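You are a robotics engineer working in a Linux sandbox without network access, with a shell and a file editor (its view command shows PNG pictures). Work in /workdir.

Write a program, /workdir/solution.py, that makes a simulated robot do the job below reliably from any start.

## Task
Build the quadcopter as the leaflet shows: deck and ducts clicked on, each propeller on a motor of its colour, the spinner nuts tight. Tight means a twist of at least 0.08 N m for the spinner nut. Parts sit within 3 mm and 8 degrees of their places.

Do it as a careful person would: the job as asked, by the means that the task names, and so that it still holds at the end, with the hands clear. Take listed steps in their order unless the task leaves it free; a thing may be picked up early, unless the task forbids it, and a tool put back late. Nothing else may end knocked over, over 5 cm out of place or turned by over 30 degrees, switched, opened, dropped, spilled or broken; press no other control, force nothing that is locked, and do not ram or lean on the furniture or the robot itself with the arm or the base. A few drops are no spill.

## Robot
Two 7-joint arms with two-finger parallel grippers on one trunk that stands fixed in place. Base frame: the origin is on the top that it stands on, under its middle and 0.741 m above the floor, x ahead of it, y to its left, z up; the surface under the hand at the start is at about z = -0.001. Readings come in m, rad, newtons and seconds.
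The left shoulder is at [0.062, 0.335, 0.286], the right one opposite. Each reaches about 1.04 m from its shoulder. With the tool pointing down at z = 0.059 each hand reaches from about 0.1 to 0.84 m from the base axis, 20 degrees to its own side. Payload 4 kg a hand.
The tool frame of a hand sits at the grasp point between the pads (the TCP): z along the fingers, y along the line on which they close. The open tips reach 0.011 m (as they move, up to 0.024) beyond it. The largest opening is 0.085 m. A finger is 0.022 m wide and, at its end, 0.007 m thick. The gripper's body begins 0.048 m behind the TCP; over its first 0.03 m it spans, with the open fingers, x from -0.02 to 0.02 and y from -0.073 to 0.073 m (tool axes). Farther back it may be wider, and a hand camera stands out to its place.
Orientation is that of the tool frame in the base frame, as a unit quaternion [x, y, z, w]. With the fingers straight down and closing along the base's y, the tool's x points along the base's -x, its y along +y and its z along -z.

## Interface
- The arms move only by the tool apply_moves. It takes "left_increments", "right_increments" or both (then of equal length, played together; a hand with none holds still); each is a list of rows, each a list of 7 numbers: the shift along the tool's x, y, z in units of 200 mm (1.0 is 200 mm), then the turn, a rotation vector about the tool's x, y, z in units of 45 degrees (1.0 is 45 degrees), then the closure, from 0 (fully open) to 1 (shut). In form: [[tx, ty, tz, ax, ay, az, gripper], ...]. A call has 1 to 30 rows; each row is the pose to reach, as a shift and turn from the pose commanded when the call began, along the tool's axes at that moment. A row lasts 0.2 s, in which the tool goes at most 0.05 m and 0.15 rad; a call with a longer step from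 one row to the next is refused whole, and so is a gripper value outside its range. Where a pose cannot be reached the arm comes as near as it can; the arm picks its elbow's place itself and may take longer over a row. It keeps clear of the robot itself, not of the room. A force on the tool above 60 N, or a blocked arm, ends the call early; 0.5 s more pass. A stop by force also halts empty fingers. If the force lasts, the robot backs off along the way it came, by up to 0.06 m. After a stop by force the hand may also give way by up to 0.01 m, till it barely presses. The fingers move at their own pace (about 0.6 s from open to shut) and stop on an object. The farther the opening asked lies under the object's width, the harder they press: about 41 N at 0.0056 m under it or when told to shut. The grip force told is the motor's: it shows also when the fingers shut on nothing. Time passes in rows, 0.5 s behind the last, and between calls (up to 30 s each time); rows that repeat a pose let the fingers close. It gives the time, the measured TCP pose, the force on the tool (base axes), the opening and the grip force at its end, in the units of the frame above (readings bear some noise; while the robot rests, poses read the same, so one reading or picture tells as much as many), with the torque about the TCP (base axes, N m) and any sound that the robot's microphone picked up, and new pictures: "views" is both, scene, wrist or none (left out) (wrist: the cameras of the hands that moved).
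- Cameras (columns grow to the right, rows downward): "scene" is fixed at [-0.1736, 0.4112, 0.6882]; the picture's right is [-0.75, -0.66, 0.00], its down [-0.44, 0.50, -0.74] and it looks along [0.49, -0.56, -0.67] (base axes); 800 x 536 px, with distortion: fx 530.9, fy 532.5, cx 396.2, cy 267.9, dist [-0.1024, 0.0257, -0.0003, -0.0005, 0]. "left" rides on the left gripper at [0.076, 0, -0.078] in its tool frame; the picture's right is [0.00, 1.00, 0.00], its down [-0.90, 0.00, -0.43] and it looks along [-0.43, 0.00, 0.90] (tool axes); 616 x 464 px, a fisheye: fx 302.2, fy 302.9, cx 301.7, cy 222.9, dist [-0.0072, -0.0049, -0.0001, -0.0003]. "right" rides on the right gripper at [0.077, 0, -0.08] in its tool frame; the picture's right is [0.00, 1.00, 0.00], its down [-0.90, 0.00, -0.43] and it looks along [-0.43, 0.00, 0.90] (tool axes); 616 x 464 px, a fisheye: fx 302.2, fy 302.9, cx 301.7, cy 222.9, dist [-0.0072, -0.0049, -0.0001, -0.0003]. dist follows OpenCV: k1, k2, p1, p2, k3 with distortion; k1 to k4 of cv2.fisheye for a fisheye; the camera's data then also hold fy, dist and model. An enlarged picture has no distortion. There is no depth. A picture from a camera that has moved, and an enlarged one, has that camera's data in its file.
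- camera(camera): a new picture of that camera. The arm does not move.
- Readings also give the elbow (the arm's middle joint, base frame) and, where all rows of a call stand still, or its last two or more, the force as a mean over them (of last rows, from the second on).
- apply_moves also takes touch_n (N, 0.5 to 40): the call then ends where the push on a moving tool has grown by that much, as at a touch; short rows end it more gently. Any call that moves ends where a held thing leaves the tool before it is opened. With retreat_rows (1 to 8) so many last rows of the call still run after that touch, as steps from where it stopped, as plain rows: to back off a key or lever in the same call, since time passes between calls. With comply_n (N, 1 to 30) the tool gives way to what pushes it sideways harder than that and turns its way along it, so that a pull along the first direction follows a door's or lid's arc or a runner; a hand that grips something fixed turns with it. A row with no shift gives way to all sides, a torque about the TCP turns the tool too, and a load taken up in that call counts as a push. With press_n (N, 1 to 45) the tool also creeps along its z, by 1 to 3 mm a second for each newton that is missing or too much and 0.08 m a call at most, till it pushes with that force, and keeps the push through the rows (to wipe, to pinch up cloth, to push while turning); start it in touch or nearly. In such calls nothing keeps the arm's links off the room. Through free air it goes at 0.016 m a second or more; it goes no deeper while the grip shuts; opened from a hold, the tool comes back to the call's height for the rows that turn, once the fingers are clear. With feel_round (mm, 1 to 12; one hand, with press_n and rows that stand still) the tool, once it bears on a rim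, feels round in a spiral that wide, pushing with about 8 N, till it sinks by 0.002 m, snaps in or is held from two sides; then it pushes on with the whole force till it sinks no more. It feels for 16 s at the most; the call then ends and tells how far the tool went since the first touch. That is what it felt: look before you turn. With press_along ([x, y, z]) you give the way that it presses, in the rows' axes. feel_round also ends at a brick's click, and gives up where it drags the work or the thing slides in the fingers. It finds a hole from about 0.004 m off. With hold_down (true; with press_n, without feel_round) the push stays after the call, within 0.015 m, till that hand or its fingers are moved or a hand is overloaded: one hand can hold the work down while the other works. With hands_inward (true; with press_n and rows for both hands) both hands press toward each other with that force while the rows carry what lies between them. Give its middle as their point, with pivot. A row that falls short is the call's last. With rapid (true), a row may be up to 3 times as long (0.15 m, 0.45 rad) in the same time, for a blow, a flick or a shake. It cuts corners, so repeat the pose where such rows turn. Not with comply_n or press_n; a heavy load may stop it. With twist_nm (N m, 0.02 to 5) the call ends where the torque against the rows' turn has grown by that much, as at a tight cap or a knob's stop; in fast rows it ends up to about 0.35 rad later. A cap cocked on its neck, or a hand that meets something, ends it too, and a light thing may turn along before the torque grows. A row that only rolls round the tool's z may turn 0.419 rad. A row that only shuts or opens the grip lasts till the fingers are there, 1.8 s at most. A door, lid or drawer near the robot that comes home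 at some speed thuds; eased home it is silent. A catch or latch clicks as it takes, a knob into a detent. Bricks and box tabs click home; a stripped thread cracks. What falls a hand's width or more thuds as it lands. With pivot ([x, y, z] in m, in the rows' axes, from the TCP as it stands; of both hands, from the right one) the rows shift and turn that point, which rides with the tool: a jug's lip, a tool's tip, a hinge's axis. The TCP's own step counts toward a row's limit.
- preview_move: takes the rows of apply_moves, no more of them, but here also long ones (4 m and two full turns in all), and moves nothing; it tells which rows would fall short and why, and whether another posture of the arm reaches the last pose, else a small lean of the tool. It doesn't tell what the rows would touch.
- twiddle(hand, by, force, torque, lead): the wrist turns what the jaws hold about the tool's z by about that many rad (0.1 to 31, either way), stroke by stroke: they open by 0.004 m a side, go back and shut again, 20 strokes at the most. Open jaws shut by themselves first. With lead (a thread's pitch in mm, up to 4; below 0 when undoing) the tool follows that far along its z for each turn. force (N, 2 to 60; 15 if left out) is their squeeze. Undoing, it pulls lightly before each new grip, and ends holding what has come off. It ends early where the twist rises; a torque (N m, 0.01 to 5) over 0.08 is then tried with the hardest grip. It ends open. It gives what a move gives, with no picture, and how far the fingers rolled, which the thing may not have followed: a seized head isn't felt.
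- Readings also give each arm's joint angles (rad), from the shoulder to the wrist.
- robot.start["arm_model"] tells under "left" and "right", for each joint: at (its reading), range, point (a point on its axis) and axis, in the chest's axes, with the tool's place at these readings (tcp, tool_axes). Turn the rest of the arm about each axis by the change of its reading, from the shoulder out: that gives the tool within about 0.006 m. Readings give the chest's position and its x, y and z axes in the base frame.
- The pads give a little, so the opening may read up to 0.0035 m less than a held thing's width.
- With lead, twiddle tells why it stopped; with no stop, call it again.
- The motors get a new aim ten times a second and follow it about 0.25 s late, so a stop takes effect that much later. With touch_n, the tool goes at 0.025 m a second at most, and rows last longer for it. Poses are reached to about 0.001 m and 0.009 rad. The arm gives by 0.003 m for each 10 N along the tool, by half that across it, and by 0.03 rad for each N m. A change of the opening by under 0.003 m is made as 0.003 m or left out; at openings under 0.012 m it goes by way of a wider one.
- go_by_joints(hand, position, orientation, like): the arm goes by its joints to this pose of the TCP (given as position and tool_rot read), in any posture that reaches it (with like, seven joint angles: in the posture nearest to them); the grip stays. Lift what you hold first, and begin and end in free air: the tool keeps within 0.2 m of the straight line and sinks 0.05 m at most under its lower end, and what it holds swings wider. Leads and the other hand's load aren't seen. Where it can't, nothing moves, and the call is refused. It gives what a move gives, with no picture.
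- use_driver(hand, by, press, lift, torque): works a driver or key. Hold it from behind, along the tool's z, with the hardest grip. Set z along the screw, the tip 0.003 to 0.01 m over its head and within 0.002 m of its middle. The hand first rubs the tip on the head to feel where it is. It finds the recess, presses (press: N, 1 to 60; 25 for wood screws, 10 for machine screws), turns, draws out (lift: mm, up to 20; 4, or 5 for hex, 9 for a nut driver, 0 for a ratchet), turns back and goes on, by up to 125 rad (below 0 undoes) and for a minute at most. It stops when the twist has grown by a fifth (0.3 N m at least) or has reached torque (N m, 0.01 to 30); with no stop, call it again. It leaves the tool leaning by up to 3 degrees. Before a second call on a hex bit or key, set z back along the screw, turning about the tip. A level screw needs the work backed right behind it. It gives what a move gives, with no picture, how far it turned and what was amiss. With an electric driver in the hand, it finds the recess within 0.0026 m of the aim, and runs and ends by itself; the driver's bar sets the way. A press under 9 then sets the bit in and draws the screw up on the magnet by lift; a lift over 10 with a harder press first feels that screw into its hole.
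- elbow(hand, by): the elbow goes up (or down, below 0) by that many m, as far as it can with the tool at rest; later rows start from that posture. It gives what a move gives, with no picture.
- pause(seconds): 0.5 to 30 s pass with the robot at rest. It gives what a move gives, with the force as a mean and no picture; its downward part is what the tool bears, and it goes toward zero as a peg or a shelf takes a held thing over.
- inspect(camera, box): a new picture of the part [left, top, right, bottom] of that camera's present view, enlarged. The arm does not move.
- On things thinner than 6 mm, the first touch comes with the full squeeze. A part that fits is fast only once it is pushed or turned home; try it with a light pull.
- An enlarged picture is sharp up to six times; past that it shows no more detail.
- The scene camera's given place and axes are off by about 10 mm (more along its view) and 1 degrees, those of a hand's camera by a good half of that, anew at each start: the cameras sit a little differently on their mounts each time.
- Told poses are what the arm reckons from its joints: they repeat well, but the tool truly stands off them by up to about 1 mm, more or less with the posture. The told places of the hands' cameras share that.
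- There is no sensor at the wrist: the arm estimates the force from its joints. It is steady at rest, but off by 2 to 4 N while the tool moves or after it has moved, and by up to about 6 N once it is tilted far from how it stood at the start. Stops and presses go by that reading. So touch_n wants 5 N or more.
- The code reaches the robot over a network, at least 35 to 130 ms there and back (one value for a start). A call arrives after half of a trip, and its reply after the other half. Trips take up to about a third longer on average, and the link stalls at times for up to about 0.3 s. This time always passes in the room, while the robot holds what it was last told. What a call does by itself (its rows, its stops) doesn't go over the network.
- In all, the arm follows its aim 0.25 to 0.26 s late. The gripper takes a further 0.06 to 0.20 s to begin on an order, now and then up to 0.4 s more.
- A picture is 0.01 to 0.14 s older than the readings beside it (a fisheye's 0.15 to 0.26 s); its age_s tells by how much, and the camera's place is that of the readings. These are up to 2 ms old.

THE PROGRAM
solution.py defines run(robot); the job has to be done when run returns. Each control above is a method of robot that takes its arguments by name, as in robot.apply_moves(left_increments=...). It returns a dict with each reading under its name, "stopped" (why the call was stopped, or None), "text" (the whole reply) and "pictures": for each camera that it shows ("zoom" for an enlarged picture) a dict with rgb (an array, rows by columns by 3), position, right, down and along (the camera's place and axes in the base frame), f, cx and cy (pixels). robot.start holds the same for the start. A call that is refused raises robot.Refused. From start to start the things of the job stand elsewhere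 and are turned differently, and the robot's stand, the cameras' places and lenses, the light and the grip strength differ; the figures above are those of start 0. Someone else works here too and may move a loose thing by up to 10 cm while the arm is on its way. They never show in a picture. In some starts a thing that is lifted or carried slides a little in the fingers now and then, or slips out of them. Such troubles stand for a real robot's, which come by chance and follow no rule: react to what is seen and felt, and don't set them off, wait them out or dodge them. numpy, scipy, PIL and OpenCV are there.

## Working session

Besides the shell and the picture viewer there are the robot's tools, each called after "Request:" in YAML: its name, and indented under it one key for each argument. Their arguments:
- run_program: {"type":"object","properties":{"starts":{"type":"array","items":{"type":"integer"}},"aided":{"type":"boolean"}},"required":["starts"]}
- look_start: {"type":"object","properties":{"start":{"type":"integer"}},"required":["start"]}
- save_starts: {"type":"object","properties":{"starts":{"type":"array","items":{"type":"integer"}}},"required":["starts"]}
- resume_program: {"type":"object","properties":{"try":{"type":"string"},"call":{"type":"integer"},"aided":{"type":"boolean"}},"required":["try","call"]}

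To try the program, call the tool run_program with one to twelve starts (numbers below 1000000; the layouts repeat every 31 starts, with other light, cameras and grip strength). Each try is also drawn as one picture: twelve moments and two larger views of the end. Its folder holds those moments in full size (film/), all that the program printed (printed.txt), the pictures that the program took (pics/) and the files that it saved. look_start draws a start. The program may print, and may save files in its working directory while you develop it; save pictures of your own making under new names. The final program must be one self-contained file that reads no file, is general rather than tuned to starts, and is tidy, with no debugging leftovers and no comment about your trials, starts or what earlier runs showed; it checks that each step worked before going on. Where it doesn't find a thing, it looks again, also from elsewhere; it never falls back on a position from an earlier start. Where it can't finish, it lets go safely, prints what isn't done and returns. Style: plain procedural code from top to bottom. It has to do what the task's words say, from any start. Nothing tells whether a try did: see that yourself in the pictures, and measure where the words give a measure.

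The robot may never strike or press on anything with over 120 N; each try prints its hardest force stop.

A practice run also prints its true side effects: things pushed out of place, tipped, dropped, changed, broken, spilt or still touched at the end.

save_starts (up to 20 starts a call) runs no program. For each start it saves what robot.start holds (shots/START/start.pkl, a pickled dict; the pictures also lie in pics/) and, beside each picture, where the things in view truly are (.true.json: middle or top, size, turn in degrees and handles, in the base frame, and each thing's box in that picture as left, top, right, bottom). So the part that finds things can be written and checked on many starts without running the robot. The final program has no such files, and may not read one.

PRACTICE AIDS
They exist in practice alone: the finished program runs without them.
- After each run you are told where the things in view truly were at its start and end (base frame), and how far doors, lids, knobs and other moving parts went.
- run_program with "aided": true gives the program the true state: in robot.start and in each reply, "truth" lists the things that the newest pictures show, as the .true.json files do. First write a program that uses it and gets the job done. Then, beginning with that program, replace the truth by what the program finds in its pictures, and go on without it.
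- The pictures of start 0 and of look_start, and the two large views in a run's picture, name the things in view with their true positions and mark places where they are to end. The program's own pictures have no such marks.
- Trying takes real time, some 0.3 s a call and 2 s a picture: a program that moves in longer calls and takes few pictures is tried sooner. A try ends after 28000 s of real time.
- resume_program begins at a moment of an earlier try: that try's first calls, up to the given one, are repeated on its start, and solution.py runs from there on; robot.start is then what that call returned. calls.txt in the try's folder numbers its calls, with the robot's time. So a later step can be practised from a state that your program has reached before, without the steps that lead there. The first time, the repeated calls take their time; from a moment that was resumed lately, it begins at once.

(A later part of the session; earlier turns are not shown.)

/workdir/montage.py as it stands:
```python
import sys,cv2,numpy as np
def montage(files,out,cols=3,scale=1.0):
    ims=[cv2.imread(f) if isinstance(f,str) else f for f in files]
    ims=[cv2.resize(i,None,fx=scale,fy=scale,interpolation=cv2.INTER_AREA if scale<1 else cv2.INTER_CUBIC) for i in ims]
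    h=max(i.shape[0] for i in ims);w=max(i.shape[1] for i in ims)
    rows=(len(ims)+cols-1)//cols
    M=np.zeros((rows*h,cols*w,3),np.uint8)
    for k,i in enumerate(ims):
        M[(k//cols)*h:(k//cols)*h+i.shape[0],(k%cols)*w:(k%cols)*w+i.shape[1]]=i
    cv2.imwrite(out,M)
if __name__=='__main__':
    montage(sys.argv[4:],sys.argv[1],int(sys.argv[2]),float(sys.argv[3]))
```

```bash
cd /workdir && cat src/j_main.py dev/dbg.py dev/t8.py dry.py dryall.sh worlds.txt lg.sh brief.py
```

```text
# ---------------------------------------------------------------- building

def put_away(hand):
    """Frees a hand: what it holds goes back on the table, and what has slipped out is noted as lost."""
    arm = world["arms"][hand]
    for _ in range(2):
        if arm["load"] and holding(hand):
            thing, held = arm["load"]
            glide(hand, shift(0, 0, 25) @ tool_pose(hand), step=6)
            rest = min(KINDS[thing["kind"]]["rests"], key=lambda rest: angle_between(rest[2, :3], thing["source"][2, :3]) + rest[2, 3] / 99)
            way = {"hand": hand, "tool": inverse(held), "width": arm["width"], "cost": 0.0}
            plan = None if thing["kind"] == "frame" else plan_shift(thing, rest, bool, [way])
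            set_down(hand, plan["target"] if plan else thing["source"])
    if arm["load"] and holding(hand):
        glide(hand, shift(0, 0, arm["table"] - middle_of(arm["load"][0])[2]) @ tool_pose(hand), step=4, touch_n=6)
    if arm["load"]:
        let_go(hand, "lost", back=45 * holding(hand))


def relocate(thing, plan):
    """Takes a part to another place on the table."""
    if plan is None:
        return False
    done = pick(thing, plan) and set_down(plan["hand"], plan["target"])
    put_away(plan["hand"])
    return done


def clear_away(thing):
    return relocate(thing, plan_handier(thing, can_stand_up))


def settle_frame():
    """Sees to it that the frame stands where all its seats can be worked on; False while that is not yet so."""
    frame = things_of("frame")[0]
    world["site"] = frame["pose"]
    sites = building_sites()
    if not sites or sites[0] is frame["pose"]:
        return True
    ways = ways_to_pick(frame, frame["pose"], False)[:6]
    for site in sites[:40]:
        blockers = in_the_way("frame", site)
        plans = plan_setting(frame, ways, [site])
        if ways and (blockers or plans):
            world["site"] = site
            clear_away(blockers[0]) if blockers else relocate(frame, plans[0])
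            return False
    return True


def check_seat(hand, thing, seat):
    """Measures a part that has been let go on the frame: its distance from its seat, or None if it is not over it."""
    frame, model = things_of("frame")[0], KINDS[thing["kind"]]["model"]
    if not keep_to_frame(hand):
        return None
    thing["pose"] = place = frame["pose"] @ seat
    spread = (0.3, 0.3, 2, 0.3, 0.3, 5) if thing["kind"] == "nut" else (1, 1, 1 if KINDS[thing["kind"]]["press"] else 0.1, 2, 2, 5)
    starts = [shift(0, 0, z) @ place for z in (0, 3, 6)[:3 if thing["kind"] == "nut" else 1]]
    found = best_fit(model, starts, [portrait(hand, model, place, 8)], spread, others=neighbours(thing, place[:3, 3]),
                     reaches=(2, 1.5, 0.9, 0.55, 0.35))
    if agrees(found):
        thing["pose"] = found["pose"]
    elif not sight(hand, thing, 10):
        thing["state"] = "lost"
    distance, angle = gap(thing["pose"], place)
    aside = np.linalg.norm((thing["pose"] - place)[:2, 3])
    if KINDS[thing["kind"]]["symmetry"] > 4:
        angle = angle_between(thing["pose"][:3, 2], Z)
    return distance if thing["state"] != "lost" and aside < 2.5 and angle < 6 * DEG else None


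def make_fast(hand, thing, seat):
    """Lets go of a part in its seat, presses it home or screws it down where that is asked, and checks it."""
    name, frame = thing["kind"], things_of("frame")[0]
    fast = tighten(hand) if name == "nut" else world["snapped"] or not KINDS[name]["press"]
    grasp = inverse(frame["pose"]) @ tool_pose(hand)
    let_go(hand, "loose")
    for _ in range(4):
        distance = check_seat(hand, thing, seat)
        if distance is None or fast and distance < 2.5:
            return distance is not None
        if name == "nut":
            fast = arrive(hand, frame["pose"] @ grasp, 3) and tighten(hand)
            grasp = inverse(frame["pose"]) @ tool_pose(hand)
            glide(hand, shift(0, 0, 45) @ tool_pose(hand), step=6)
        elif KINDS[name]["press"]:
            hand, fast = press_home(name, seat), world["snapped"]
            if hand is None:
                break
    return False


def mount(thing, plan):
    """Picks a part up, sets it into its seat and makes it fast."""
    hand, seat = plan["hand"], plan["target"]
    for _ in range(3 if pick(thing, plan) else 0):
        if holding(hand) and insert(hand, shift(0, 0, THREAD if thing["kind"] == "nut" else 0) @ seat):
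            if make_fast(hand, thing, seat):
                thing.update(state="seated", on_frame=seat, pose=things_of("frame")[0]["pose"] @ seat)
            break
        if holding(hand):
            look_round(things_of("frame")[0])
    put_away(hand)
    return thing["state"] == "seated"


def make_room(parts):
    """Clears the way to parts that no hand can get at: first the leaflet beside them, then their neighbours."""
    depths = [middle_of(thing) @ world["room"]["axes"][:, 0] for thing in parts]
    if world["slot"] is None and max(depths, default=0) > world["room"]["back"] - LEAFLET - 20 and slide_leaflet():
        return True
    world["taken"] += [(place_of(thing), 130) for thing in parts]
    near = [(distance_to(KINDS[other["kind"]]["model"], other["pose"], middle_of(thing)[None])[0], other)
            for thing in parts for other in things_of(None, "loose") if other is not thing and other["kind"] != "frame"]
    return any(distance < 125 and clear_away(other) for distance, other in sorted(near, key=lambda entry: entry[0]))


def advance(jobs):
    """Does the next thing that brings one of a step's jobs on; a job that is done leaves the list."""
    if things_of(None, "lost"):
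        find_lost()
    frame = things_of("frame")[0]
    if frame["state"] == "lost" or not settle_frame():
        return
    jobs.sort(key=lambda job: (1, 0, 2)[min(2, len(in_the_way(job[0], frame["pose"] @ job[1])))])
    name, seat = jobs[0]
    jobs.append(jobs.pop(0))
    blockers = in_the_way(name, frame["pose"] @ seat)
    parts = [thing for thing in blockers if thing["kind"] == name][:1] or things_of(name, "loose")
    for thing in blockers:
        if not any(thing is part for part in parts):
            plan = plan_handier(thing, can_stand_up)
            if plan or any(thing is other for other in in_the_way(name, frame["pose"] @ seat, 3)):
                relocate(thing, plan) if plan else make_room([thing])
                return
    plans = [(thing, plan_seating(thing, seat)) for thing in parts]
    plans = sorted((entry for entry in plans if entry[1]), key=lambda entry: entry[1]["cost"])
    if plans:
        if mount(*plans[0]):
            jobs.pop()
            world["taken"].clear()
        return
    for thing in sorted(parts, key=lambda thing: len(thing["failures"]) - can_stand_up(thing)):
        plan = plan_handier(thing, lambda moved: plan_seating(moved, seat))
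        if plan:
            if relocate(thing, plan):
                jobs.insert(0, jobs.pop())
            elif len(thing["failures"]) % 3 == 2 and thing["state"] == "loose":
                make_room([thing])
            return
    make_room(parts)


def build(steps):
    """Works through the leaflet's steps; what is done is struck from them."""
    survey()
    for jobs in steps if any(arm["calibrated"] for arm in world["arms"].values()) else ():
        for _ in range(8 + 7 * len(jobs)):
            if jobs:
                advance(jobs)
        if jobs:
            break


def run(robot):
    set_up(robot)
    steps = [list(step) for step in STEPS]
    try:
        build(steps)
    except robot.Refused as refusal:
        print(f"The robot refused a call: {refusal}")
    for hand in sorted(HANDS, key=lambda hand: world["arms"][hand]["parked"]):
        put_away(hand)
        park(hand)
    missing = [KINDS[name]["title"] for jobs in steps for name, _ in jobs]
    print("Not fitted: " + ", ".join(missing) + "." if missing else "The quadcopter is built.")
import time as _time, pickle as _pickle, traceback as _tb
np.set_printoptions(suppress=True, precision=2, linewidth=170)
_D = dict(n=0, depth=0, calls=0, truth=[], t0=_time.time(), last=None)
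_NAMES = {'orange propeller': 'orange', 'small camera': 'camera', 'quadcopter frame': 'frame', 'spinner nut': 'nut', 'flight battery': 'battery',
          'flight board': 'board', 'propeller duct': 'duct', 'battery deck': 'deck', 'green propeller': 'green'}
def _p(*a):
    with open('log.txt', 'a') as f: f.write('  ' * _D['depth'] + ' '.join(str(x) for x in a) + '\n')
def _ps(p): return f"{p[:3,3]} yaw {(yaw_of(p) if abs(p[2,0])<0.8 else np.arctan2(p[1,2],p[0,2]))/DEG:.1f} tilt {np.degrees(np.arccos(np.clip(p[2,2],-1,1))):.1f}"
def _fmt(a):
    if isinstance(a, np.ndarray): return _ps(a) if a.shape == (4, 4) else str(a)[:80]
    if isinstance(a, dict):
        if 'kind' in a and 'pose' in a: return f"<{a['kind']} {a.get('state')} {_fmt(a['pose'])}>"
        if 'hand' in a and 'cost' in a: return f"<plan {a['hand']} w{a['width']} o{a.get('opening')} cost {a['cost']:.2f} hold {_ps(a['tool'])} target {_ps(a['target']) if 'target' in a else ''}>"
        return '{..}'
    if callable(a): return 'fn'
    return str(a)[:80]
def _overlay(v, items, text=''):
    im = (255 * (v['rgb'][:, :, ::-1] / 255.) ** 0.7).astype(np.uint8).copy()
    for m, p, o in items:
        P, N = contours(m, p, v, o)
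        for u in project(v, P): cv2.circle(im, (int(u[0] * 8), int(u[1] * 8)), 9, (255, 0, 255), -1, cv2.LINE_AA, 3)
    cv2.putText(im, text, (5, 20), 0, 0.6, (0, 0, 0), 3); cv2.putText(im, text, (5, 20), 0, 0.6, (255, 255, 255), 1)
    return im
_fit = fit
def fit(model, pose, views, spread, axes=HERE, others=(), **k):
    r = _fit(model, pose, views, spread, axes, others, **k); r['_dbg'] = (model, views, others, pose); return r
_agrees = agrees
def agrees(found, *a, **k):
    ok = _agrees(found, *a, **k)
    if '_dbg' in found and found is not _D['last']:
        _D['last'] = found; _D['n'] += 1
        model, views, others, first = found['_dbg']
        name = next((n for n in KINDS if KINDS[n]['model'] is model), 'frame+')
        text = f"{_D['n']} {name} e{found['edges']:.2f} c{found['colours']:.2f} {'ok' if ok else 'NO'}"
        _p('fit', text, _ps(found['pose']), 'moved', found['pose'][:3, 3] - first[:3, 3])
        cv2.imwrite(f"f{_D['n']:03d}.jpg", _overlay(views[-1], [(model, found['pose'], others)], text), [1, 85])
    return ok
def _wrap(name):
    f = globals()[name]
    def g(*a, **k):
        t = _time.time()
        _p(f"> {name}", *[_fmt(x) for x in a], *[f"{n}={_fmt(x)}" for n, x in k.items()], f"[call {_D['calls']} t {world['readings'].get('time_s')}]")
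        _D['depth'] += 1
        try: r = f(*a, **k)
        finally: _D['depth'] -= 1
        extra = ''
        if name == 'sight_load' and r: extra = 'held ' + _ps(world['arms'][a[0]]['load'][1])
        _p(f"< {name}", _fmt(r), extra, f"({_time.time()-t:.1f}s)")
        return r
    globals()[name] = g
for _n in 'calibrate pick set_down insert plan_seating plan_shift sight_load let_go travel adopt press_home tighten check_seat survey find look_round fit_part clear_away steady_frame'.split():
    if _n in globals(): _wrap(_n)
class _Robot:
    def __init__(s, r): s.r = r; s.start = r.start; s.Refused = r.Refused
    def __getattr__(s, n):
        def g(**k):
            try: r = getattr(s.r, n)(**k)
            except s.Refused as e: _p('REFUSED', n, e, *([joints_of(k['hand']), np.array(k['like']), 1000 * np.array(k['position'])] if 'like' in k else [])); raise
            _D['calls'] += 1
            if r.get('truth'): _D['truth'] = r['truth']
            extra = [l for l in r['text'].split('\n') if l and not l.startswith(('time_s', 'left_', 'right_', 'chest', 'truth', 'left joints', 'right joints', 'stops so far', 'hardest press', 'head pan'))]
            opts = {a: b for a, b in k.items() if 'increments' not in a}
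            if n not in ('inspect', 'camera') and (extra or r['stopped'] or (opts and n != 'go_by_joints')):
                h = k.get('hand') or ('left' if 'left_increments' in k else 'right')
                _p(f"#{_D['calls']} {n} {opts if n!='go_by_joints' else ''} pos", 1000 * np.array(r.get(h + '_position', [0])), 'F', r.get(h + '_wrist_force'), 'M', r.get(h + '_moment'), 'open', r.get(h + '_opening'), r.get(h + '_grasp_force'), 'STOP' if r['stopped'] else '', extra)
            return r
        return g
def _save_world(name):
    for t in world['things']: t.pop('view', None)
    _pickle.dump({k: v for k, v in world.items() if k not in ('robot', 'views')}, open(name, 'wb'))
def _snap(hand, name, centre=None, radius=110):
    v = close_up(hand, middle_of(things_of('frame')[0]) if centre is None else centre, radius)
    cv2.imwrite(name + '.jpg', _overlay(v, [], name), [1, 88])
def _truth_pose(t, table=None):
    k = _NAMES[t['name']]; c = 1000 * np.array(t['centre']); foot = 1000 * t['foot_top_z'][0]
    p = shift(c[0], c[1], foot) @ turn(Z * t['yaw'] * DEG)
    if k == 'nut' and t['tilt'] > 45: p = p @ KINDS['nut']['rests'][0]
    if k == 'camera': p = p @ shift(0, 5.5, 0)
    return k, p
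def _load_world(robot, path):
    world.clear(); world.update(_pickle.load(open(path, 'rb'))); world['robot'] = robot; world['views'] = []
    note(robot.start)
_D['zooms'] = []
_recognise = recognise
def recognise(view, thing, spot, *a):
    t = _time.time(); r = _recognise(view, thing, spot, *a); _p('recognise', view['hand'], thing['kind'], spot, r, f'{_time.time()-t:.1f}s')
    _D['zooms'].append((thing['kind'], spot, r, {k: v for k, v in view.items() if k != 'masks'}))
    return r
for _n in 'look_at reconsider sweep mount relocate put_away find_lost building_sites'.split(): _wrap(_n)
def _report():
    _p('TIME', world['readings'].get('time_s'), 'calls', _D['calls'], 'real', round(_time.time() - _D['t0']))
    for t in world['things']: _p('THING', t['kind'], t['state'], _ps(t['pose']) if t['pose'] is not None else '')
    for h, a in world['arms'].items(): _p('ARM', h, a['calibrated'], a['error'][:3, 3], 1000 * rotvec_of(a['error']), round(a['table'], 2))
    if world['room']: _p('ROOM', {k: round(float(v)) for k, v in world['room'].items() if np.ndim(v) == 0}, yaw_of(world['room']['axes']) / DEG)
def _map(name):
    R = world['room']; im = np.zeros((*CELLS.shape[:2], 3), np.uint8); best = np.full(CELLS.shape[:2], 1e9)
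    for v in world['views']:
        d = np.where(v['seen'], np.linalg.norm((CELLS - v['pose'][:3, 3])[..., :2], axis=2), 1e9); m = d < best; best[m] = d[m]
        im[m] = sample(v['rgb'], v['pixels'])[m][:, ::-1]
    im = cv2.resize(im, None, fx=2, fy=2)
    def line(mask, col):
        cv2.drawContours(im, cv2.findContours(cv2.resize(mask.astype(np.uint8), None, fx=2, fy=2, interpolation=0), cv2.RETR_LIST, 1)[0], -1, col, 1)
    line(R['inside'], (255, 255, 0)); line(R['clutter'] == 0, (0, 0, 255))
    P = lambda p: tuple(int(x) for x in (2 * (p - CELLS[0, 0]) / CELL)[1::-1])
    for t in things_of(None, 'loose', 'seated'): cv2.circle(im, P(middle_of(t)), int(KINDS[t['kind']]['radius'] / 2) + 2, (0, 255, 0), 1)
    for v in world['views']: cv2.drawMarker(im, P(v['pose'][:3, 3]), (255, 255, 255) if v['hand'] == 'right' else (255, 0, 255), 0, 8)
    im = im[::-1, ::-1][30:560, 40:].copy(); cv2.putText(im, name + ' ' + ' '.join(t['kind'] for t in things_of(None, 'lost')), (5, 20), 0, 0.6, (255, 255, 255), 1)
    cv2.imwrite(name + '.png', im); return im
_run = run
def run(robot):
    try: _run(_Robot(robot))
    except Exception: _p(_tb.format_exc()); raise
    finally:
        _report(); _map('map_end')
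_survey = survey
def survey():
    _survey(); _report(); _map('map'); _save_world('world.pkl')
    _pickle.dump(dict(views=[{k: v for k, v in w.items() if k not in ('masks', 'pixels', 'weight')} for w in world['views']], zooms=_D['zooms'][:0]), open('survey.pkl', 'wb'))
_advance = advance
def advance(jobs):
    _p('==== ADVANCE', [j[0] for j in jobs], 'call', _D['calls']); _advance(jobs)
_check_seat = check_seat
def check_seat(hand, thing, seat):
    r = _check_seat(hand, thing, seat)
    if _D['last']: _p('SEAT', thing['kind'], r, _ps(inverse(things_of('frame')[0]['pose'] @ seat) @ _D['last']['pose']))
    return r
_swing = swing
def swing(hand, joints, pose=None):
    j, t, c = joints_of(hand), world['readings']['time_s'], _D['calls']
    t0 = world['robot'].r.pause(seconds=0.5)['time_s'] if _D.get('timing') else t
    r = _swing(hand, joints, pose)
    if _D['calls'] == c + 1 and (_D.get('timing') or np.abs(joints_of(hand) - joints).max() > 0.1):
        _p('SWING', hand, 'delta', joints - j, 'max %.2f' % np.abs(joints - j).max(), 'time %.1f' % (world['readings']['time_s'] - t0), 'joint err %.3f' % np.abs(joints_of(hand) - joints).max(), 'pose err', '' if pose is None else np.round(gap(pose, tool_pose(hand)), 3))
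    return r

_tighten = tighten
def tighten(hand):
    j = joints_of(hand); r = _tighten(hand); _p('TWIDDLE joints', j, '->', joints_of(hand)); return r
for _n in 'slide_leaflet make_room make_fast keep_to_frame'.split(): _wrap(_n)
def build(steps):
    survey()
    world["site"] = things_of("frame")[0]["pose"]
    for k in range(14):
        if things_of(None, "lost"): find_lost()
        todo = [t for t in things_of("nut", "loose") if t["pose"][2, 2] < 0.9]
        _p('==== ADVANCE', ['nut'] * len(todo))
        if not todo: break
        t = todo[k % len(todo)]
        plan = plan_handier(t, can_stand_up)
        relocate(t, plan) if plan else make_room([t])
exec(open('/workdir/off.py').read())
V='-v' in sys.argv
def setj(hand,j):
    t=forward(hand,j)[0][0]; R=world['readings']
    R[hand+'_joint angles']=list(j); R[hand+'_position']=t[:3,3]/1000; R[hand+'_tool_rot']=Rotation.from_matrix(t[:3,:3]).as_quat()
    world['arms'][hand]['aim']=t
    c,r=arm_balls(hand,j,opening_of(hand)); d=(room_distance(c[0,:-12])-r[:-12])
    st=[]; f=sys._getframe()
    while f: st.append(f.f_code.co_name); f=f.f_back
    if 'slide_leaflet' not in st:
        S['wall']=min(S['wall'],d.min())
        if d.min()<0: print('   WALL %.0f'%d.min(),r[d.argmin()],c[0,d.argmin()].round(),st[2:6])
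def swing(hand,joints,pose=None):
    S['t']+=0.8+np.abs(joints-joints_of(hand)).max()/0.35; setj(hand,joints); return True
def send(hand,poses,**o):
    j=joints_of(hand); arm=world['arms'][hand]; S['t']+=0.6+0.2*len(poses)
    for pose in poses[::-3][::-1]:
        for _ in range(4):
            tool, points, axes = (v[0] for v in forward(hand, j))
            e = np.r_[(pose[:3, 3] - tool[:3, 3]) / 1000, rotvec_of(pose @ inverse(tool))]
            J = np.hstack([np.cross(axes, tool[:3, 3] - points) / 1000, axes]).T
            j=j+J.T@np.linalg.solve(J@J.T+1e-6*np.eye(6),e)
    world['readings'][hand+'_opening']=(arm['width']-1 if arm['load'] else 85.5*(1-arm['closure']))/1000
    setj(hand,j); world['snapped']=world['snapped'] or 'press_n' in o
    return {'stopped':None}
sight=still_there=lambda *a:True
sight_load=lambda *a:True
holding=lambda hand:bool(world['arms'][hand]['load'])
def tighten(hand): S['t']+=150; return True
def check_seat(hand,thing,seat): thing['pose']=things_of('frame')[0]['pose']@seat; return 0.
survey=find_lost=lambda:None
look_round=lambda t:None
def take_stock(hand):
    S['log'].append('s:SLIDE'); R=world['room']; L=R['leaflets']==0; side=CELLS@R['axes'][:,1]
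    R['leaflets']=ndimage.distance_transform_edt(~((L|ndimage.shift(L,SLIDE/CELL*R['axes'][:2,1],order=0))&(side>world['slot'])),(0.87*CELL,CELL))
def wrapf(n):
    f=globals()[n]
    def g(*a,**k):
        t=time.time(); src=ps(a[0]['pose']) if isinstance(a[0],dict) else ''; r=f(*a,**k)
        if n=='travel':
            if not r: S['log'].append('!travel'); V and print('   travel FAILED',a[0],ps(a[1]))
        elif a[1] is not None:
            S['log'].append(('' if n=='mount' else n[0]+':')+a[0]['kind'][:4]+'.'+a[1]['hand'][0]+('' if r else '!'))
            V and print(n,a[0]['kind'],a[1]['hand'],src,'->',ps(a[1]['target']),'hold',ps(a[1]['tool']),r)
        return r
    globals()[n]=g
for n in ('mount','relocate','travel','shove'):
    if n in globals(): wrapf(n)
def load(d):
    world.clear(); world.update(pickle.load(open(f'{d}/world.pkl','rb'))); world.setdefault('taken',[]); world['slot']=None; world['dice']=np.random.default_rng(0); S['dir']=d
    for t in world['things']: t.setdefault('faint',False)
    S.update(t=0,wall=1e3,log=[])
S={}
if __name__=='__main__':
  for d in [a for a in sys.argv[1:] if a[0]!='-']:
    load(d); t=time.time(); lost=[t_['kind'] for t_ in things_of(None,'lost')]
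    missing=[]; idle=0
    for jobs in [list(s) for s in STEPS]:
        for _ in range(8+7*len(jobs)):
            n=len(S['log'])
            if jobs: advance(jobs)
            idle=idle+1 if len(S['log'])==n else 0
            if idle>=len(jobs) or sum('!' in l for l in S['log'][-8:])==8: break
        if jobs: pickle.dump((world,jobs),open('tmp/stuck_%s_%s.pkl'%(d.split('start')[-1],jobs[0][0]),'wb'))
        missing+=[(j,[t_['pose'][:2,3].round().tolist() for t_ in things_of(j,'loose')]) for j in {j[0] for j in jobs}]
    print(d[-8:],'LOST' if lost else '',lost or '','MISSING' if missing else 'ok',missing or '','cpu %d robot %d wall %.0f'%(time.time()-t,S['t'],S['wall']),' '.join(l for l in S['log'] if V or ':' in l and 'r:nut' not in l or '!' in l),'nut moves',sum('r:nut' in l for l in S['log']),flush=True)
export OMP_NUM_THREADS=1 OPENBLAS_NUM_THREADS=1; cd /workdir; cat worlds.txt | xargs -P2 -n1 timeout 400 python3 dry.py 2>&1
runs/017_start0
runs/017_start1
runs/017_start2
runs/017_start3
runs/020_start4
runs/017_start5
runs/020_start6
runs/017_start7
runs/020_start8
runs/020_start9
runs/020_start10
runs/020_start11
runs/020_start12
runs/020_start15
runs/020_start16
runs/020_start17
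runs/020_start18
runs/019_start19
#!/bin/bash
# usage: lg.sh [run-dir-pattern]
d=$(ls -d /workdir/runs/*$1 | tail -1); echo $d
sed '/^Traceback/,/^$/{/^[A-Z]/!d}' $d/log.txt | grep -v "[<>] travel.*\(True\|call\)\|> plan_\|adopt\|go_by\|let_go\|> sight_load\|building_sites\|^ *\[\|plan_seating\|plan_shift <\|^THING\|> mount\|> relocate\|put_away\|> keep_to\|keep_to_frame True\|[<>] check_seat\|< look_\|< sweep\|< find_lost\|> make_fast\|> tighten" | sed 's/apply_moves //; s/M \[[^]]*\] //; s/; the commanded pose.*//; s/the force on the tool changed by as much as was asked/touch/; s/  */ /g'
import sys,glob,re
for p in sys.argv[1:]:
  for f in sorted(glob.glob(f'/workdir/runs/{p}/log.txt')):
    out=[]; on=False; L=[l.strip() for l in open(f)]
    for i,s in enumerate(L):
        on|=s.startswith('==== ADV')
        if not on: continue
        m=re.match(r'> pick <(\w+) \w+ \[ *(\S+) +(\S+).*?tilt (\S+)> <plan (\w).*? w(\d+).*?tilt (\d+).*call (\d+)',s)
        if m: out.append('| %s%s.%s%s'%(m[1][:4],'' if float(m[4])<10 else '/%d'%round(float(m[4])),m[5],'' if m[7]=='180' else '(%s%s)'%(m[7],'' if m[6]=='16' or m[1]!='nut' else 'w'+m[6])))
        elif s.startswith('< pick False'): out.append('!pick')
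        elif s.startswith('< set_down'): out.append('set' if 'True' in s else '!set')
        elif s.startswith('< insert False'): out.append('!insert')
        elif s.startswith('< travel False'): out.append('!travel')
        elif s.startswith('< make_fast False'): out.append('!fast')
        elif s.startswith('< tighten False'): out.append('!tight')
        elif s.startswith('< mount True'): out.append('OK')
        elif s.startswith('REFUSED'): out.append('REF')
        elif s.startswith('> look_at'): out.append('L')
        elif s.startswith('> slide_leaf'): out.append('SLIDE')
        elif s.startswith('> make_room'): out.append('room')
        elif s.startswith('> nudge') or s.startswith('> drag'): out.append('| DRAG')
        elif s.startswith('Traceback'): out.append('CRASH')
        elif s.startswith('#') and 'feel_round' in s: out.append('feel')
        elif s.startswith('#') and 'left the tool' in s and not any('press_n' in x for x in L[i-3:i]): out.append('DROP'+s.split()[0])
        elif s.startswith('#') and 'STOP' in s and not re.search('touch_n|twiddle|left the tool|feel_round',s): out.append('STOP'+s.split()[0])
    print(f.split('/')[-2],[s for s in L if s.startswith('TIME')][-1:],re.sub(r'(L )+L',lambda m:'L%d'%(len(m[0])//2+1),' '.join(out)))
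```

```bash
cd /workdir && python3 brief.py '025*' && python3 brief.py '024*' && ./lg.sh 025_start20 | sed -n '/==== ADV/,$p' | cut -c1-260 | head -120
```

```text
025_start13 ['TIME 717.0 calls 385 real 812'] | nut/90.r(140) set | nut/90.r(90) set | nut/90.l(90) set | nut/90.r(120) set | nut/90.r(90) set | nut/90.r(150) REF set | nut/90.r(90) set | nut/90.r(90) set | nut/90.r(90) set | nut/90.r(90) set | nut/90.r(90) set | nut/90.r(90) set | nut/90.r(90) set | nut/90.r(90) set
025_start14 ['TIME 651.3 calls 320 real 683'] | nut/90.l(130) REF set | nut/90.l(120) REF set | nut/90.l(80) !set | nut/90.l(140) REF DROP#196 !travel !set L3 | nut/117.l(90) set | nut/117.l(80) !pick | nut/90.l(120) REF REF set | nut/117.l(90w18) !pick | nut/117.r(90w18) !pick | nut/117.r(70w18) !pick | nut/117.r(80w18) !pick | nut/117.r(61w18) !pick | nut/117.r(90w18) !pick | nut/117.r(80w18) !pick
025_start19 ['TIME 528.2 calls 252 real 586'] | nut/90.l(90) set | nut/90.l(140) set | nut/90.r(120) set room SLIDE | nut/90.r(140) set | nut/90.r(90) set | nut/90.l(140) set
025_start2 ['TIME 582.6 calls 265 real 619'] | nut/90.r(80w18) DROP#113 !pick L14 | nut/90.l(120) set | nut/90.l(90) set room | nut/90.l(90) set | nut/90.r(120) set room | nut/90.r(130) set room room room room room room
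025_start20 ['TIME 636.3 calls 294 real 615'] | nut/90.r(130) set | nut/90.r(90) set | nut/90.r(130) set | nut/90.r(120) set room | came.r(160) set | nut/90.l(112w23) !pick | nut/90.l(104w23) !pick | nut/90.l(104w23) !pick | nut/90.l(108w23) !pick | nut/90.l(104w23) !pick | nut/90.l(108w23) !pick | nut/90.l(112w23) !pick | nut/90.l(104w23) !pick | nut/90.l(101w23) !pick
025_start6 ['TIME 489.8 calls 219 real 530'] | nut/90.l(120) set | nut/90.r(150) set | nut/90.r(90w23) set | nut/90.r(140) !pick | nut/90.r(140) set | nut/90.r(140) !pick | nut/90.r(140) REF set
025_start8 ['TIME 584.1 calls 260 real 645'] | nut/90.l(120) set | nut/90.l(150) set room SLIDE | nut/90.l(120) set | nut/90.r(80w18) set | nut/90.l(120) !set REF set | nut/90.l(130) REF set
025_start9 ['TIME 477.0 calls 229 real 546'] | nut/90.l(85w23) set | nut/90.r(90) !pick L2 | nut/90.r(150) set | nut/90.l(140) REF REF set | nut/90.r(120) REF set | nut/90.r(150) REF REF set
024_start0 ['TIME 976.9 calls 564 real 1050'] | came.r(170) OK | boar.l feel OK | deck.r(150) set | deck.l DROP#187 !travel !insert L | deck.l OK | batt.r(170) OK | duct.l OK | duct.r OK | duct.l OK | duct.r OK | oran.l(170) !insert !insert feel OK | gree.r OK | oran.r OK | gree.r feel OK | nut/90.r(120) DROP#543 !pick L2 | nut/90.r(120) REF !travel !set DROP#564 CRASH
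024_start1 ['TIME 1162.6 calls 623 real 1264'] | came.l(170) OK | boar.l(150) set | boar.l OK | deck.l OK | batt.r OK | nut/90.r(120) !pick | duct.r OK | nut/90.l(90) !pick | duct.l OK L4 !travel L7 | duct.r DROP#397 !travel !insert L2 | duct.r OK | duct.l OK | oran.r OK | gree.r OK | oran.l(170) OK | gree.l(170) OK | nut/90.r(122w23) set | nut/90.r(120) REF !travel !set CRASH
024_start3 ['TIME 1975.6 calls 894 real 2181'] | fram.r set | came.r feel OK | boar.l OK | deck.l(170) set | deck.l OK | batt.r OK | duct.r OK | duct.l OK | duct.l OK | duct.r OK | oran.l OK | gree.l OK | oran.l OK | gree.l OK | nut/90.r(120) !pick L7 | nut/90.l(150) set | nut.l OK | nut/90.l(120) DROP#611 !pick | nut/90.r(120) !pick L7 | nut/90.l(120) set | nut.r OK | nut/90.r(120) !pick L7 | nut/90.r(120) !pick L11 room SLIDE L11 | nut/90.r(80) set | nut/90.l(120) REF !travel !set CRASH
024_start4 ['TIME 1183.8 calls 683 real 1180'] | came.r(160) set | came.r OK | boar.r(170) OK | deck.r OK | batt.r OK | nut/90.r(120) !pick | duct.r OK L2 | duct.r OK | duct.l OK | duct.l(170) set | duct.r OK | oran.r OK | gree.r OK | oran.r OK | gree.r OK | nut/90.l(150) DROP#542 !travel !set L12 | nut/90.r(90w18) set L11 | nut/90.l(120) REF !travel !set CRASH
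==== ADVANCE ['nut', 'nut', 'nut', 'nut']
 > pick <nut loose [ 324.64 -446.03 4.26] yaw 28.3 tilt 90.0> <plan right w16.3 o32.3 cost 8.73 hold [-19.31 -0. 19.87] yaw 0.0 tilt 130.0 target [340. 5. -3.96] yaw 87.0 tilt 0.0> [call 99 t 203.9]
 SWING left delta [-0.81 -0.39 0. 0.12 -0. 0.11 -0.03] max 0.81 time 2.9 joint err 0.126 pose err [0.18 0.01]
 fit 56 nut e0.79 c1.00 ok [ 324.44 -445.95 4.35] yaw 28.2 tilt 90.0 moved [-0.2 0.08 0.08]
 fit 57 nut e0.84 c1.00 ok [ 324.57 -445.66 4.35] yaw 28.4 tilt 90.0 moved [0.13 0.29 0.08]
 #108 {'touch_n': 7} pos [ 342.4 -436.4 23.5] F [0.3, 0.5, -1.4] open 0.0328 0.1 []
 < pick True (18.8s)
 > set_down right [340. 5. -3.96] yaw 87.0 tilt 0.0 [call 110 t 229.5]
 fit 58 nut e0.81 c1.00 ok [340.13 4.48 31.24] yaw 86.9 tilt 0.1 moved [-0.09 -0.08 -0.21]
 < sight_load True held [-3.4 -0.09 27.87] yaw 0.2 tilt 130.1 (0.8s)
 #117 {'touch_n': 8} pos [339.1 -14. 27.4] F [-1.8, 1.2, -2.3] open 0.0163 51.5 []
 #118 {'touch_n': 7} pos [339.5 -13.9 21.3] F [-2.4, 1.0, -3.3] open 0.0163 50.7 []
 fit 59 nut e0.81 c1.00 ok [340.76 5.33 -3.82] yaw 87.0 tilt 0.0 moved [0.76 0.33 0.06]
 < set_down True (30.8s)
< relocate True (49.6s)
==== ADVANCE ['nut', 'nut', 'nut']
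< plan_shift None (0.2s)
 > pick <nut loose [ 440.22 -311.06 4.29] yaw 28.0 tilt 90.0> <plan right w16.3 o32.3 cost 0.38 hold [-18.28 -0. 6. ] yaw 0.0 tilt 90.0 target [259.33 -4.07 4.19] yaw 58.0 tilt 90.0> [call 121 t 251.5]
 fit 60 nut e0.79 c1.00 ok [ 439.79 -310.85 4.33] yaw 27.5 tilt 90.0 moved [-0.43 0.21 0.06]
 fit 61 nut e0.82 c1.00 ok [ 439.99 -311. 4.28] yaw 27.5 tilt 90.0 moved [ 0.19 -0.15 0.01]
 #131 {'touch_n': 7} pos [ 444.9 -308.2 22.7] F [0.6, 0.3, -1.5] open 0.0333 0.0 []
 < pick True (18.1s)
 > set_down right [259.33 -4.07 4.19] yaw 58.0 tilt 90.0 [call 133 t 279.5]
 fit 62 nut e0.85 c1.00 ok [259.12 -4.36 40.54] yaw 58.5 tilt 90.5 moved [-0.25 -0.36 0.03]
 < sight_load True held [-6.13 -0.02 18.59] yaw -0.4 tilt 89.5 (0.9s)
 #139 {'touch_n': 8} pos [262. 0.4 29. ] F [-1.1, -0.2, -0.5] open 0.0163 50.5 []
 #140 {'touch_n': 7} pos [262.2 0.9 22.9] F [-0.3, 0.8, 0.0] open 0.0163 50.2 []
 fit 63 nut e0.85 c1.00 ok [257.18 -2.86 4.32] yaw 58.1 tilt 90.0 moved [0.26 0.01 0.05]
 < set_down True (14.8s)
< relocate True (32.9s)
==== ADVANCE ['nut', 'nut', 'nut']
 > pick <nut loose [ 511.24 -128.77 4.24] yaw 103.5 tilt 90.0> <plan right w16.3 o32.3 cost 8.19 hold [-19.31 -0. 19.87] yaw 0.0 tilt 130.0 target [355. 80. -3.96] yaw 13.7 tilt 0.0> [call 143 t 294.2]
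 fit 64 nut e0.76 c1.00 ok [ 510.63 -128.46 4.22] yaw 103.0 tilt 90.0 moved [-0.61 0.31 -0.05]
 fit 65 nut e0.82 c1.00 ok [ 510.58 -128.18 4.31] yaw 103.0 tilt 90.0 moved [-0.05 0.27 0.04]
 #152 {'touch_n': 7} pos [ 506.3 -108.8 23.9] F [0.7, 0.7, 0.0] open 0.0328 0.1 []
 < pick True (14.2s)
 > set_down right [355. 80. -3.96] yaw 13.7 tilt 0.0 [call 154 t 315.2]
 fit 66 nut e0.83 c1.00 ok [354.81 79.76 31.89] yaw 14.1 tilt 0.4 moved [-0.15 -0.1 -0.15]
 < sight_load True held [-2.85 0.06 27.87] yaw -0.4 tilt 129.9 (0.9s)
 #161 {'touch_n': 8} pos [336.5 75. 26.8] F [-1.7, -0.3, -0.3] open 0.0163 50.7 []
 #162 {'touch_n': 7} pos [335.8 75.4 20.8] F [-1.0, -0.9, 0.1] open 0.0163 50.7 []
 fit 67 nut e0.75 c1.00 ok [355.58 79.66 -3.81] yaw 13.7 tilt 0.0 moved [ 0.58 -0.34 0.07]
 < set_down True (23.8s)
< relocate True (38.0s)
==== ADVANCE ['nut', 'nut']
 > pick <nut loose [257.18 -2.86 4.32] yaw 58.1 tilt 90.0> <plan right w16.3 o32.3 cost 7.18 hold [-20.18 -0. 17.54] yaw 0.0 tilt 120.0 target [265. 5. -3.96] yaw 148.1 tilt 0.0> [call 165 t 338.7]
 fit 68 nut e0.80 c1.00 ok [257.28 -2.29 4.22] yaw 58.5 tilt 90.0 moved [ 0.1 0.57 -0.05]
 fit 69 nut e0.83 c1.00 ok [257.47 -2.12 4.28] yaw 57.8 tilt 90.0 moved [0.19 0.17 0.01]
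 #176 {'touch_n': 7} pos [267. 12.6 24.4] F [0.6, 1.9, -1.7] open 0.0333 0.1 []
 < pick True (19.0s)
 > set_down right [265. 5. -3.96] yaw 148.1 tilt 0.0 [call 178 t 366.6]
 fit 70 nut e0.80 c1.00 ok [265.47 4.9 31.9 ] yaw 147.8 tilt 0.6 moved [-0.06 -0.27 -0.21]
 < sight_load True held [-5.37 -0.27 26.34] yaw 0.5 tilt 119.6 (1.0s)
 #183 {'touch_n': 8} pos [282.3 -5.6 24.5] F [-0.1, 2.4, -3.4] open 0.0157 50.6 []
 #184 {'touch_n': 7} pos [282.4 -5.7 18.4] F [-0.8, 1.3, -4.2] open 0.0157 50.4 []
 fit 71 nut e0.77 c1.00 ok [265.22 4.28 -3.85] yaw 148.1 tilt 0.0 moved [ 0.22 -0.72 0.03]
 < set_down True (24.0s)
< relocate True (43.0s)
==== ADVANCE ['nut']
< plan_shift None (0.1s)
< plan_shift None (1.6s)
< plan_shift None (0.3s)
> make_room [{'kind': 'nut', 'pose': array([[ -0. , -0.48, -0.88, 289.51],
 > clear_away <camera loose [ 251.78 -428.1 -3.9 ] yaw -75.7 tilt 0.0> [call 187 t 387.2]
 > pick <camera loose [ 251.78 -428.1 -3.9 ] yaw -75.7 tilt 0.0> <plan right w19 o35 cost 2.73 hold [ 0. 3.61 28.92] yaw 90.0 tilt 160.0 target [190. 20. -3.96] yaw -15.7 tilt 0.0> [call 187 t 387.2]
 fit 72 camera e0.90 c0.93 ok [ 250.65 -428.37 -4.08] yaw -75.6 tilt 0.0 moved [-1.13 -0.27 -0.2 ]
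 fit 73 camera e0.96 c0.84 ok [ 250.88 -428.17 -4.08] yaw -75.6 tilt 0.0 moved [ 0.23 0.21 -0.2 ]
 #196 {'touch_n': 7} pos [ 254.4 -427.4 24.7] F [0.1, 0.4, -2.5] open 0.0352 0.0 []
 < pick True (16.0s)
 > set_down right [190. 20. -3.96] yaw -15.7 tilt 0.0 [call 198 t 412.4]
 fit 74 camera e0.97 c0.55 ok [190.14 19.7 32.29] yaw -15.7 tilt 0.1 moved [-0.04 -0.37 0.41]
 < sight_load True held [ 5.91 0.06 28.15] yaw 90.3 tilt 160.0 (0.7s)
 #204 {'touch_n': 8} pos [191.4 24.1 31.4] F [-0.5, -0.4, -0.6] open 0.0189 51.5 []
 #205 {'touch_n': 7} pos [191.3 23.8 24.8] F [0.3, 2.2, -0.5] open 0.0189 51.1 []
 fit 75 camera e0.93 c0.89 ok [190.33 20.01 -4.08] yaw -15.5 tilt 0.0 moved [ 0.33 0.01 -0.2 ]
 < set_down True (14.6s)
 < relocate True (30.6s)
 < clear_away True (32.2s)
< make_room True (32.2s)
==== ADVANCE ['nut']
< plan_shift None (0.1s)
 > pick <nut loose [ 289.51 -481.81 4.29] yaw 151.4 tilt 90.0> <plan left w23.2 o39.2 cost 9.83 hold [-17.29 -10.31 15.45] yaw 144.0 tilt 112.5 target [285.61 70.12 4.19] yaw -28.6 tilt 90.0> [call 208 t 428.5]
 SWING right delta [-1. -0.81 0.02 -0.58 -0.05 0.69 -0.01] max 1.00 time 5.3 joint err 0.101 pose err [0.46 0.01]
 fit 76 nut e0.78 c0.99 ok [ 289.88 -481.73 4.18] yaw 151.5 tilt 90.0 moved [0.37 0.09 0.07]
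 fit 77 nut e0.80 c1.00 ok [ 289.45 -481.53 4.16] yaw 151.4 tilt 90.0 moved [-0.43 0.2 0.05]
 #217 {'touch_n': 7} pos [ 280.8 -461.8 22.9] F [-0.9, -2.6, -3.7] open 0.0387 0.0 STOP ["stopped in row 12 (left hand): touch
 < pick False (13.6s)
< relocate False (13.6s)
==== ADVANCE ['nut']
< plan_shift None (0.1s)
 > pick <nut loose [ 289.45 -481.53 4.16] yaw 151.4 tilt 90.0> <plan left w23.2 o39.2 cost 5.44 hold [-19.94 -6.07 13. ] yaw -56.3 tilt 104.5 target [284.3 64.74 4.19] yaw 1.4 tilt 90.0> [call 218 t 451.3]
 fit 78 nut e0.79 c1.00 ok [ 289.32 -480.97 4.26] yaw 151.6 tilt 90.0 moved [-0.14 0.56 0.14]
 fit 79 nut e0.81 c1.00 ok [ 289.43 -480.94 3.99] yaw 151.2 tilt 90.0 moved [ 0.11 0.03 -0.12]
 #227 {'touch_n': 7} pos [ 281.7 -465.7 28.3] F [1.1, 1.4, -0.4] open 0.0387 0.0 STOP ["stopped in row 12 (left hand): touch
 < pick False (15.8s)
< relocate False (15.8s)
==== ADVANCE ['nut']
< plan_shift None (0.1s)
 > pick <nut loose [ 289.43 -480.94 3.99] yaw 151.2 tilt 90.0> <plan left w23.2 o39.2 cost 6.44 hold [-19.94 -6.07 13. ] yaw -56.3 tilt 104.5 target [284.3 64.77 4.19] yaw 1.2 tilt 90.0> [call 228 t 479.1]
 fit 80 nut e0.78 c1.00 ok [ 289.53 -481.83 4.26] yaw 151.6 tilt 90.0 moved [ 0.1 -0.89 0.14]
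 fit 81 nut e0.81 c1.00 ok [ 289.41 -481.41 4.17] yaw 151.4 tilt 90.0 moved [-0.12 0.42 0.05]
 #235 {'touch_n': 7} pos [ 281.5 -465.8 30.3] F [-0.2, -1.3, -1.6] open 0.0387 0.1 STOP ["stopped in row 11 (left hand): touch
 < pick False (7.2s)
< relocate False (7.2s)
==== ADVANCE ['nut']
< plan_shift None (0.1s)
 > pick <nut loose [ 289.41 -481.41 4.17] yaw 151.4 tilt 90.0> <plan left w23.2 o39.2 cost 7.31 hold [-19.1 -7.7 13.95] yaw 134.1 tilt 108.7 target [285.61 70.13 4.19] yaw -28.6 tilt 90.0> [call 236 t 490.6]
 fit 82 nut e0.79 c1.00 ok [ 290.26 -481.83 4.17] yaw 151.3 tilt 90.0 moved [ 0.85 -0.42 0.05]
 fit 83 nut e0.82 c1.00 ok [ 289.57 -481.64 4.14] yaw 151.4 tilt 90.0 moved [-0.69 0.19 0.03]
 #244 {'touch_n': 7} pos [ 281.7 -463.6 28.8] F [1.0, -1.9, -3.3] open 0.0387 0.1 STOP ["stopped in row 11 (left hand): touch
 < pick False (13.5s)
< relocate False (13.5s)
==== ADVANCE ['nut']
< plan_shift None (0.1s)
 > pick <nut loose [ 289.57 -481.64 4.14] yaw 151.4 tilt 90.0> <plan left w23.2 o39.2 cost 7.44 hold [-19.94 -6.07 13. ] yaw -56.3 tilt 104.5 target [284.3 64.75 4.19] yaw 1.4 tilt 90.0> [call 245 t 513.0]
 fit 84 nut e0.77 c1.00 ok [ 289.47 -481.68 4.26] yaw 151.6 tilt 90.0 moved [-0.1 -0.04 0.15]
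 fit 85 nut e0.83 c1.00 ok [ 289.58 -481.33 4.12] yaw 151.3 tilt 90.0 moved [0.11 0.36 0. ]
 #253 {'touch_n': 7} pos [ 281.7 -465.6 29.3] F [-2.3, -1.1, -4.1] open 0.0387 0.2 STOP ["stopped in row 12 (left hand): touch
 < pick False (13.1s)
< relocate False (13.1s)
```

```bash
cd /workdir && cat off.py && nproc && free -g && ls runs | tail -30 && ls shots | head -50
```

```text
import pickle,glob,json,sys,time
exec(''.join(open(f).read() for f in sorted(glob.glob('/workdir/src/*.py'))))
class FakeRobot:
    class Refused(Exception):pass
    def __init__(s,n): s.start=pickle.load(open(f'/workdir/shots/{n}/start.pkl','rb'))
NAMES = {'orange propeller': 'orange', 'small camera': 'camera', 'quadcopter frame': 'frame', 'spinner nut': 'nut', 'flight battery': 'battery',
          'flight board': 'board', 'propeller duct': 'duct', 'battery deck': 'deck', 'green propeller': 'green'}
np.set_printoptions(suppress=True, precision=2, linewidth=170)
def truth_pose(t):
    k = NAMES[t['name']]; c = 1000 * np.array(t['centre']); foot = 1000 * t['foot_top_z'][0]
    p = shift(c[0], c[1], foot) @ turn(Z * t['yaw'] * DEG)
    if k == 'nut' and t['tilt'] > 45: p = p @ KINDS['nut']['rests'][0]
    if k == 'camera': p = p @ shift(0, 5.5, 0)
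    return k, p
def truth(n):
    out={}
    for f in glob.glob(f'/workdir/shots/{n}/pics/*.true.json'):
        for t in json.load(open(f))['things']: out[(t['name'],tuple(t['centre']))]=t
    return list(out.values())
def ps(p): return f"{p[:3,3]} yaw {yaw_of(p)/DEG:.1f} tilt {np.degrees(np.arccos(np.clip(p[2,2],-1,1))):.1f}"
2
               total        used        free      shared  buff/cache   available
Mem:               3           0           3           0           0           3
Swap:              0           0           0
018_start19
018_start2
019_start19
020_start10
020_start11
020_start12
020_start13
020_start15
020_start16
020_start17
020_start18
020_start4
020_start6
020_start8
020_start9
021_start9
022_start9
023_start9
024_start0
024_start1
024_start3
024_start4
025_start13
025_start14
025_start19
025_start2
025_start20
025_start6
025_start8
025_start9
0
1
10
11
12
13
14
15
16
17
18
19
2
20
3
4
5
6
7
8
9
```

```bash
cd /workdir && ls runs/025_start20 | head -20; ls runs/025_start20/film runs/025_start20/pics | head -40; grep -n "#217\|#227\|#235" runs/025_start20/log.txt | cut -c1-600; sed -n '215,219p' runs/025_start20/calls.txt | cut -c1-400
```

```text
calls.txt
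f001.jpg
f002.jpg
f003.jpg
f004.jpg
f005.jpg
f006.jpg
f007.jpg
f008.jpg
f009.jpg
f010.jpg
f011.jpg
f012.jpg
f013.jpg
f014.jpg
f015.jpg
f016.jpg
f017.jpg
f018.jpg
f019.jpg
runs/025_start20/film:
00_0s.png
01_36s.png
02_58s.png
03_86s.png
04_114s.png
05_169s.png
06_215s.png
07_272s.png
08_343s.png
09_425s.png
10_533s.png
11_636s.png

runs/025_start20/pics:
000_left.json
000_left.png
000_right.json
000_right.png
000_scene.json
000_scene.png
007_right.json
007_right.png
009_right.json
009_right.png
012_right.json
012_right.png
016_right.json
016_right.png
017_zoom.json
017_zoom.png
018_zoom.json
018_zoom.png
019_zoom.json
019_zoom.png
020_zoom.json
020_zoom.png
021_zoom.json
021_zoom.png
022_zoom.json
381:    #217 apply_moves {'touch_n': 7} pos [ 280.8 -461.8   22.9] F [-0.9, -2.6, -3.7] M [-0.13, -0.36, 0.19] open 0.0387 0.0 STOP ["stopped in row 12 (left hand): the force on the tool changed by as much as was asked; the commanded pose now lies on the row's line, as far along as the tool got"]
397:    #227 apply_moves {'touch_n': 7} pos [ 281.7 -465.7   28.3] F [1.1, 1.4, -0.4] M [-0.03, 0.0, 0.08] open 0.0387 0.0 STOP ["stopped in row 12 (left hand): the force on the tool changed by as much as was asked; the commanded pose now lies on the row's line, as far along as the tool got"]
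413:    #235 apply_moves {'touch_n': 7} pos [ 281.5 -465.8   30.3] F [-0.2, -1.3, -1.6] M [0.18, -0.16, 0.1] open 0.0387 0.1 STOP ["stopped in row 11 (left hand): the force on the tool changed by as much as was asked; the commanded pose now lies on the row's line, as far along as the tool got"]
215 445.1 s inspect
216 446.2 s apply_moves
217 449.1 s apply_moves
218 451.3 s apply_moves
219 454.1 s apply_moves
```

```bash
cd /workdir && python3 montage.py tmp/m.png 2 0.9 runs/025_start20/film/10_533s.png runs/025_start20/f077.jpg runs/025_start20/f079.jpg runs/025_start20/f081.jpg && python3 -c "
from PIL import Image
print(Image.open('/workdir/runs/025_start20/film/10_533s.png').size)"
```

```text
(640, 400)
```

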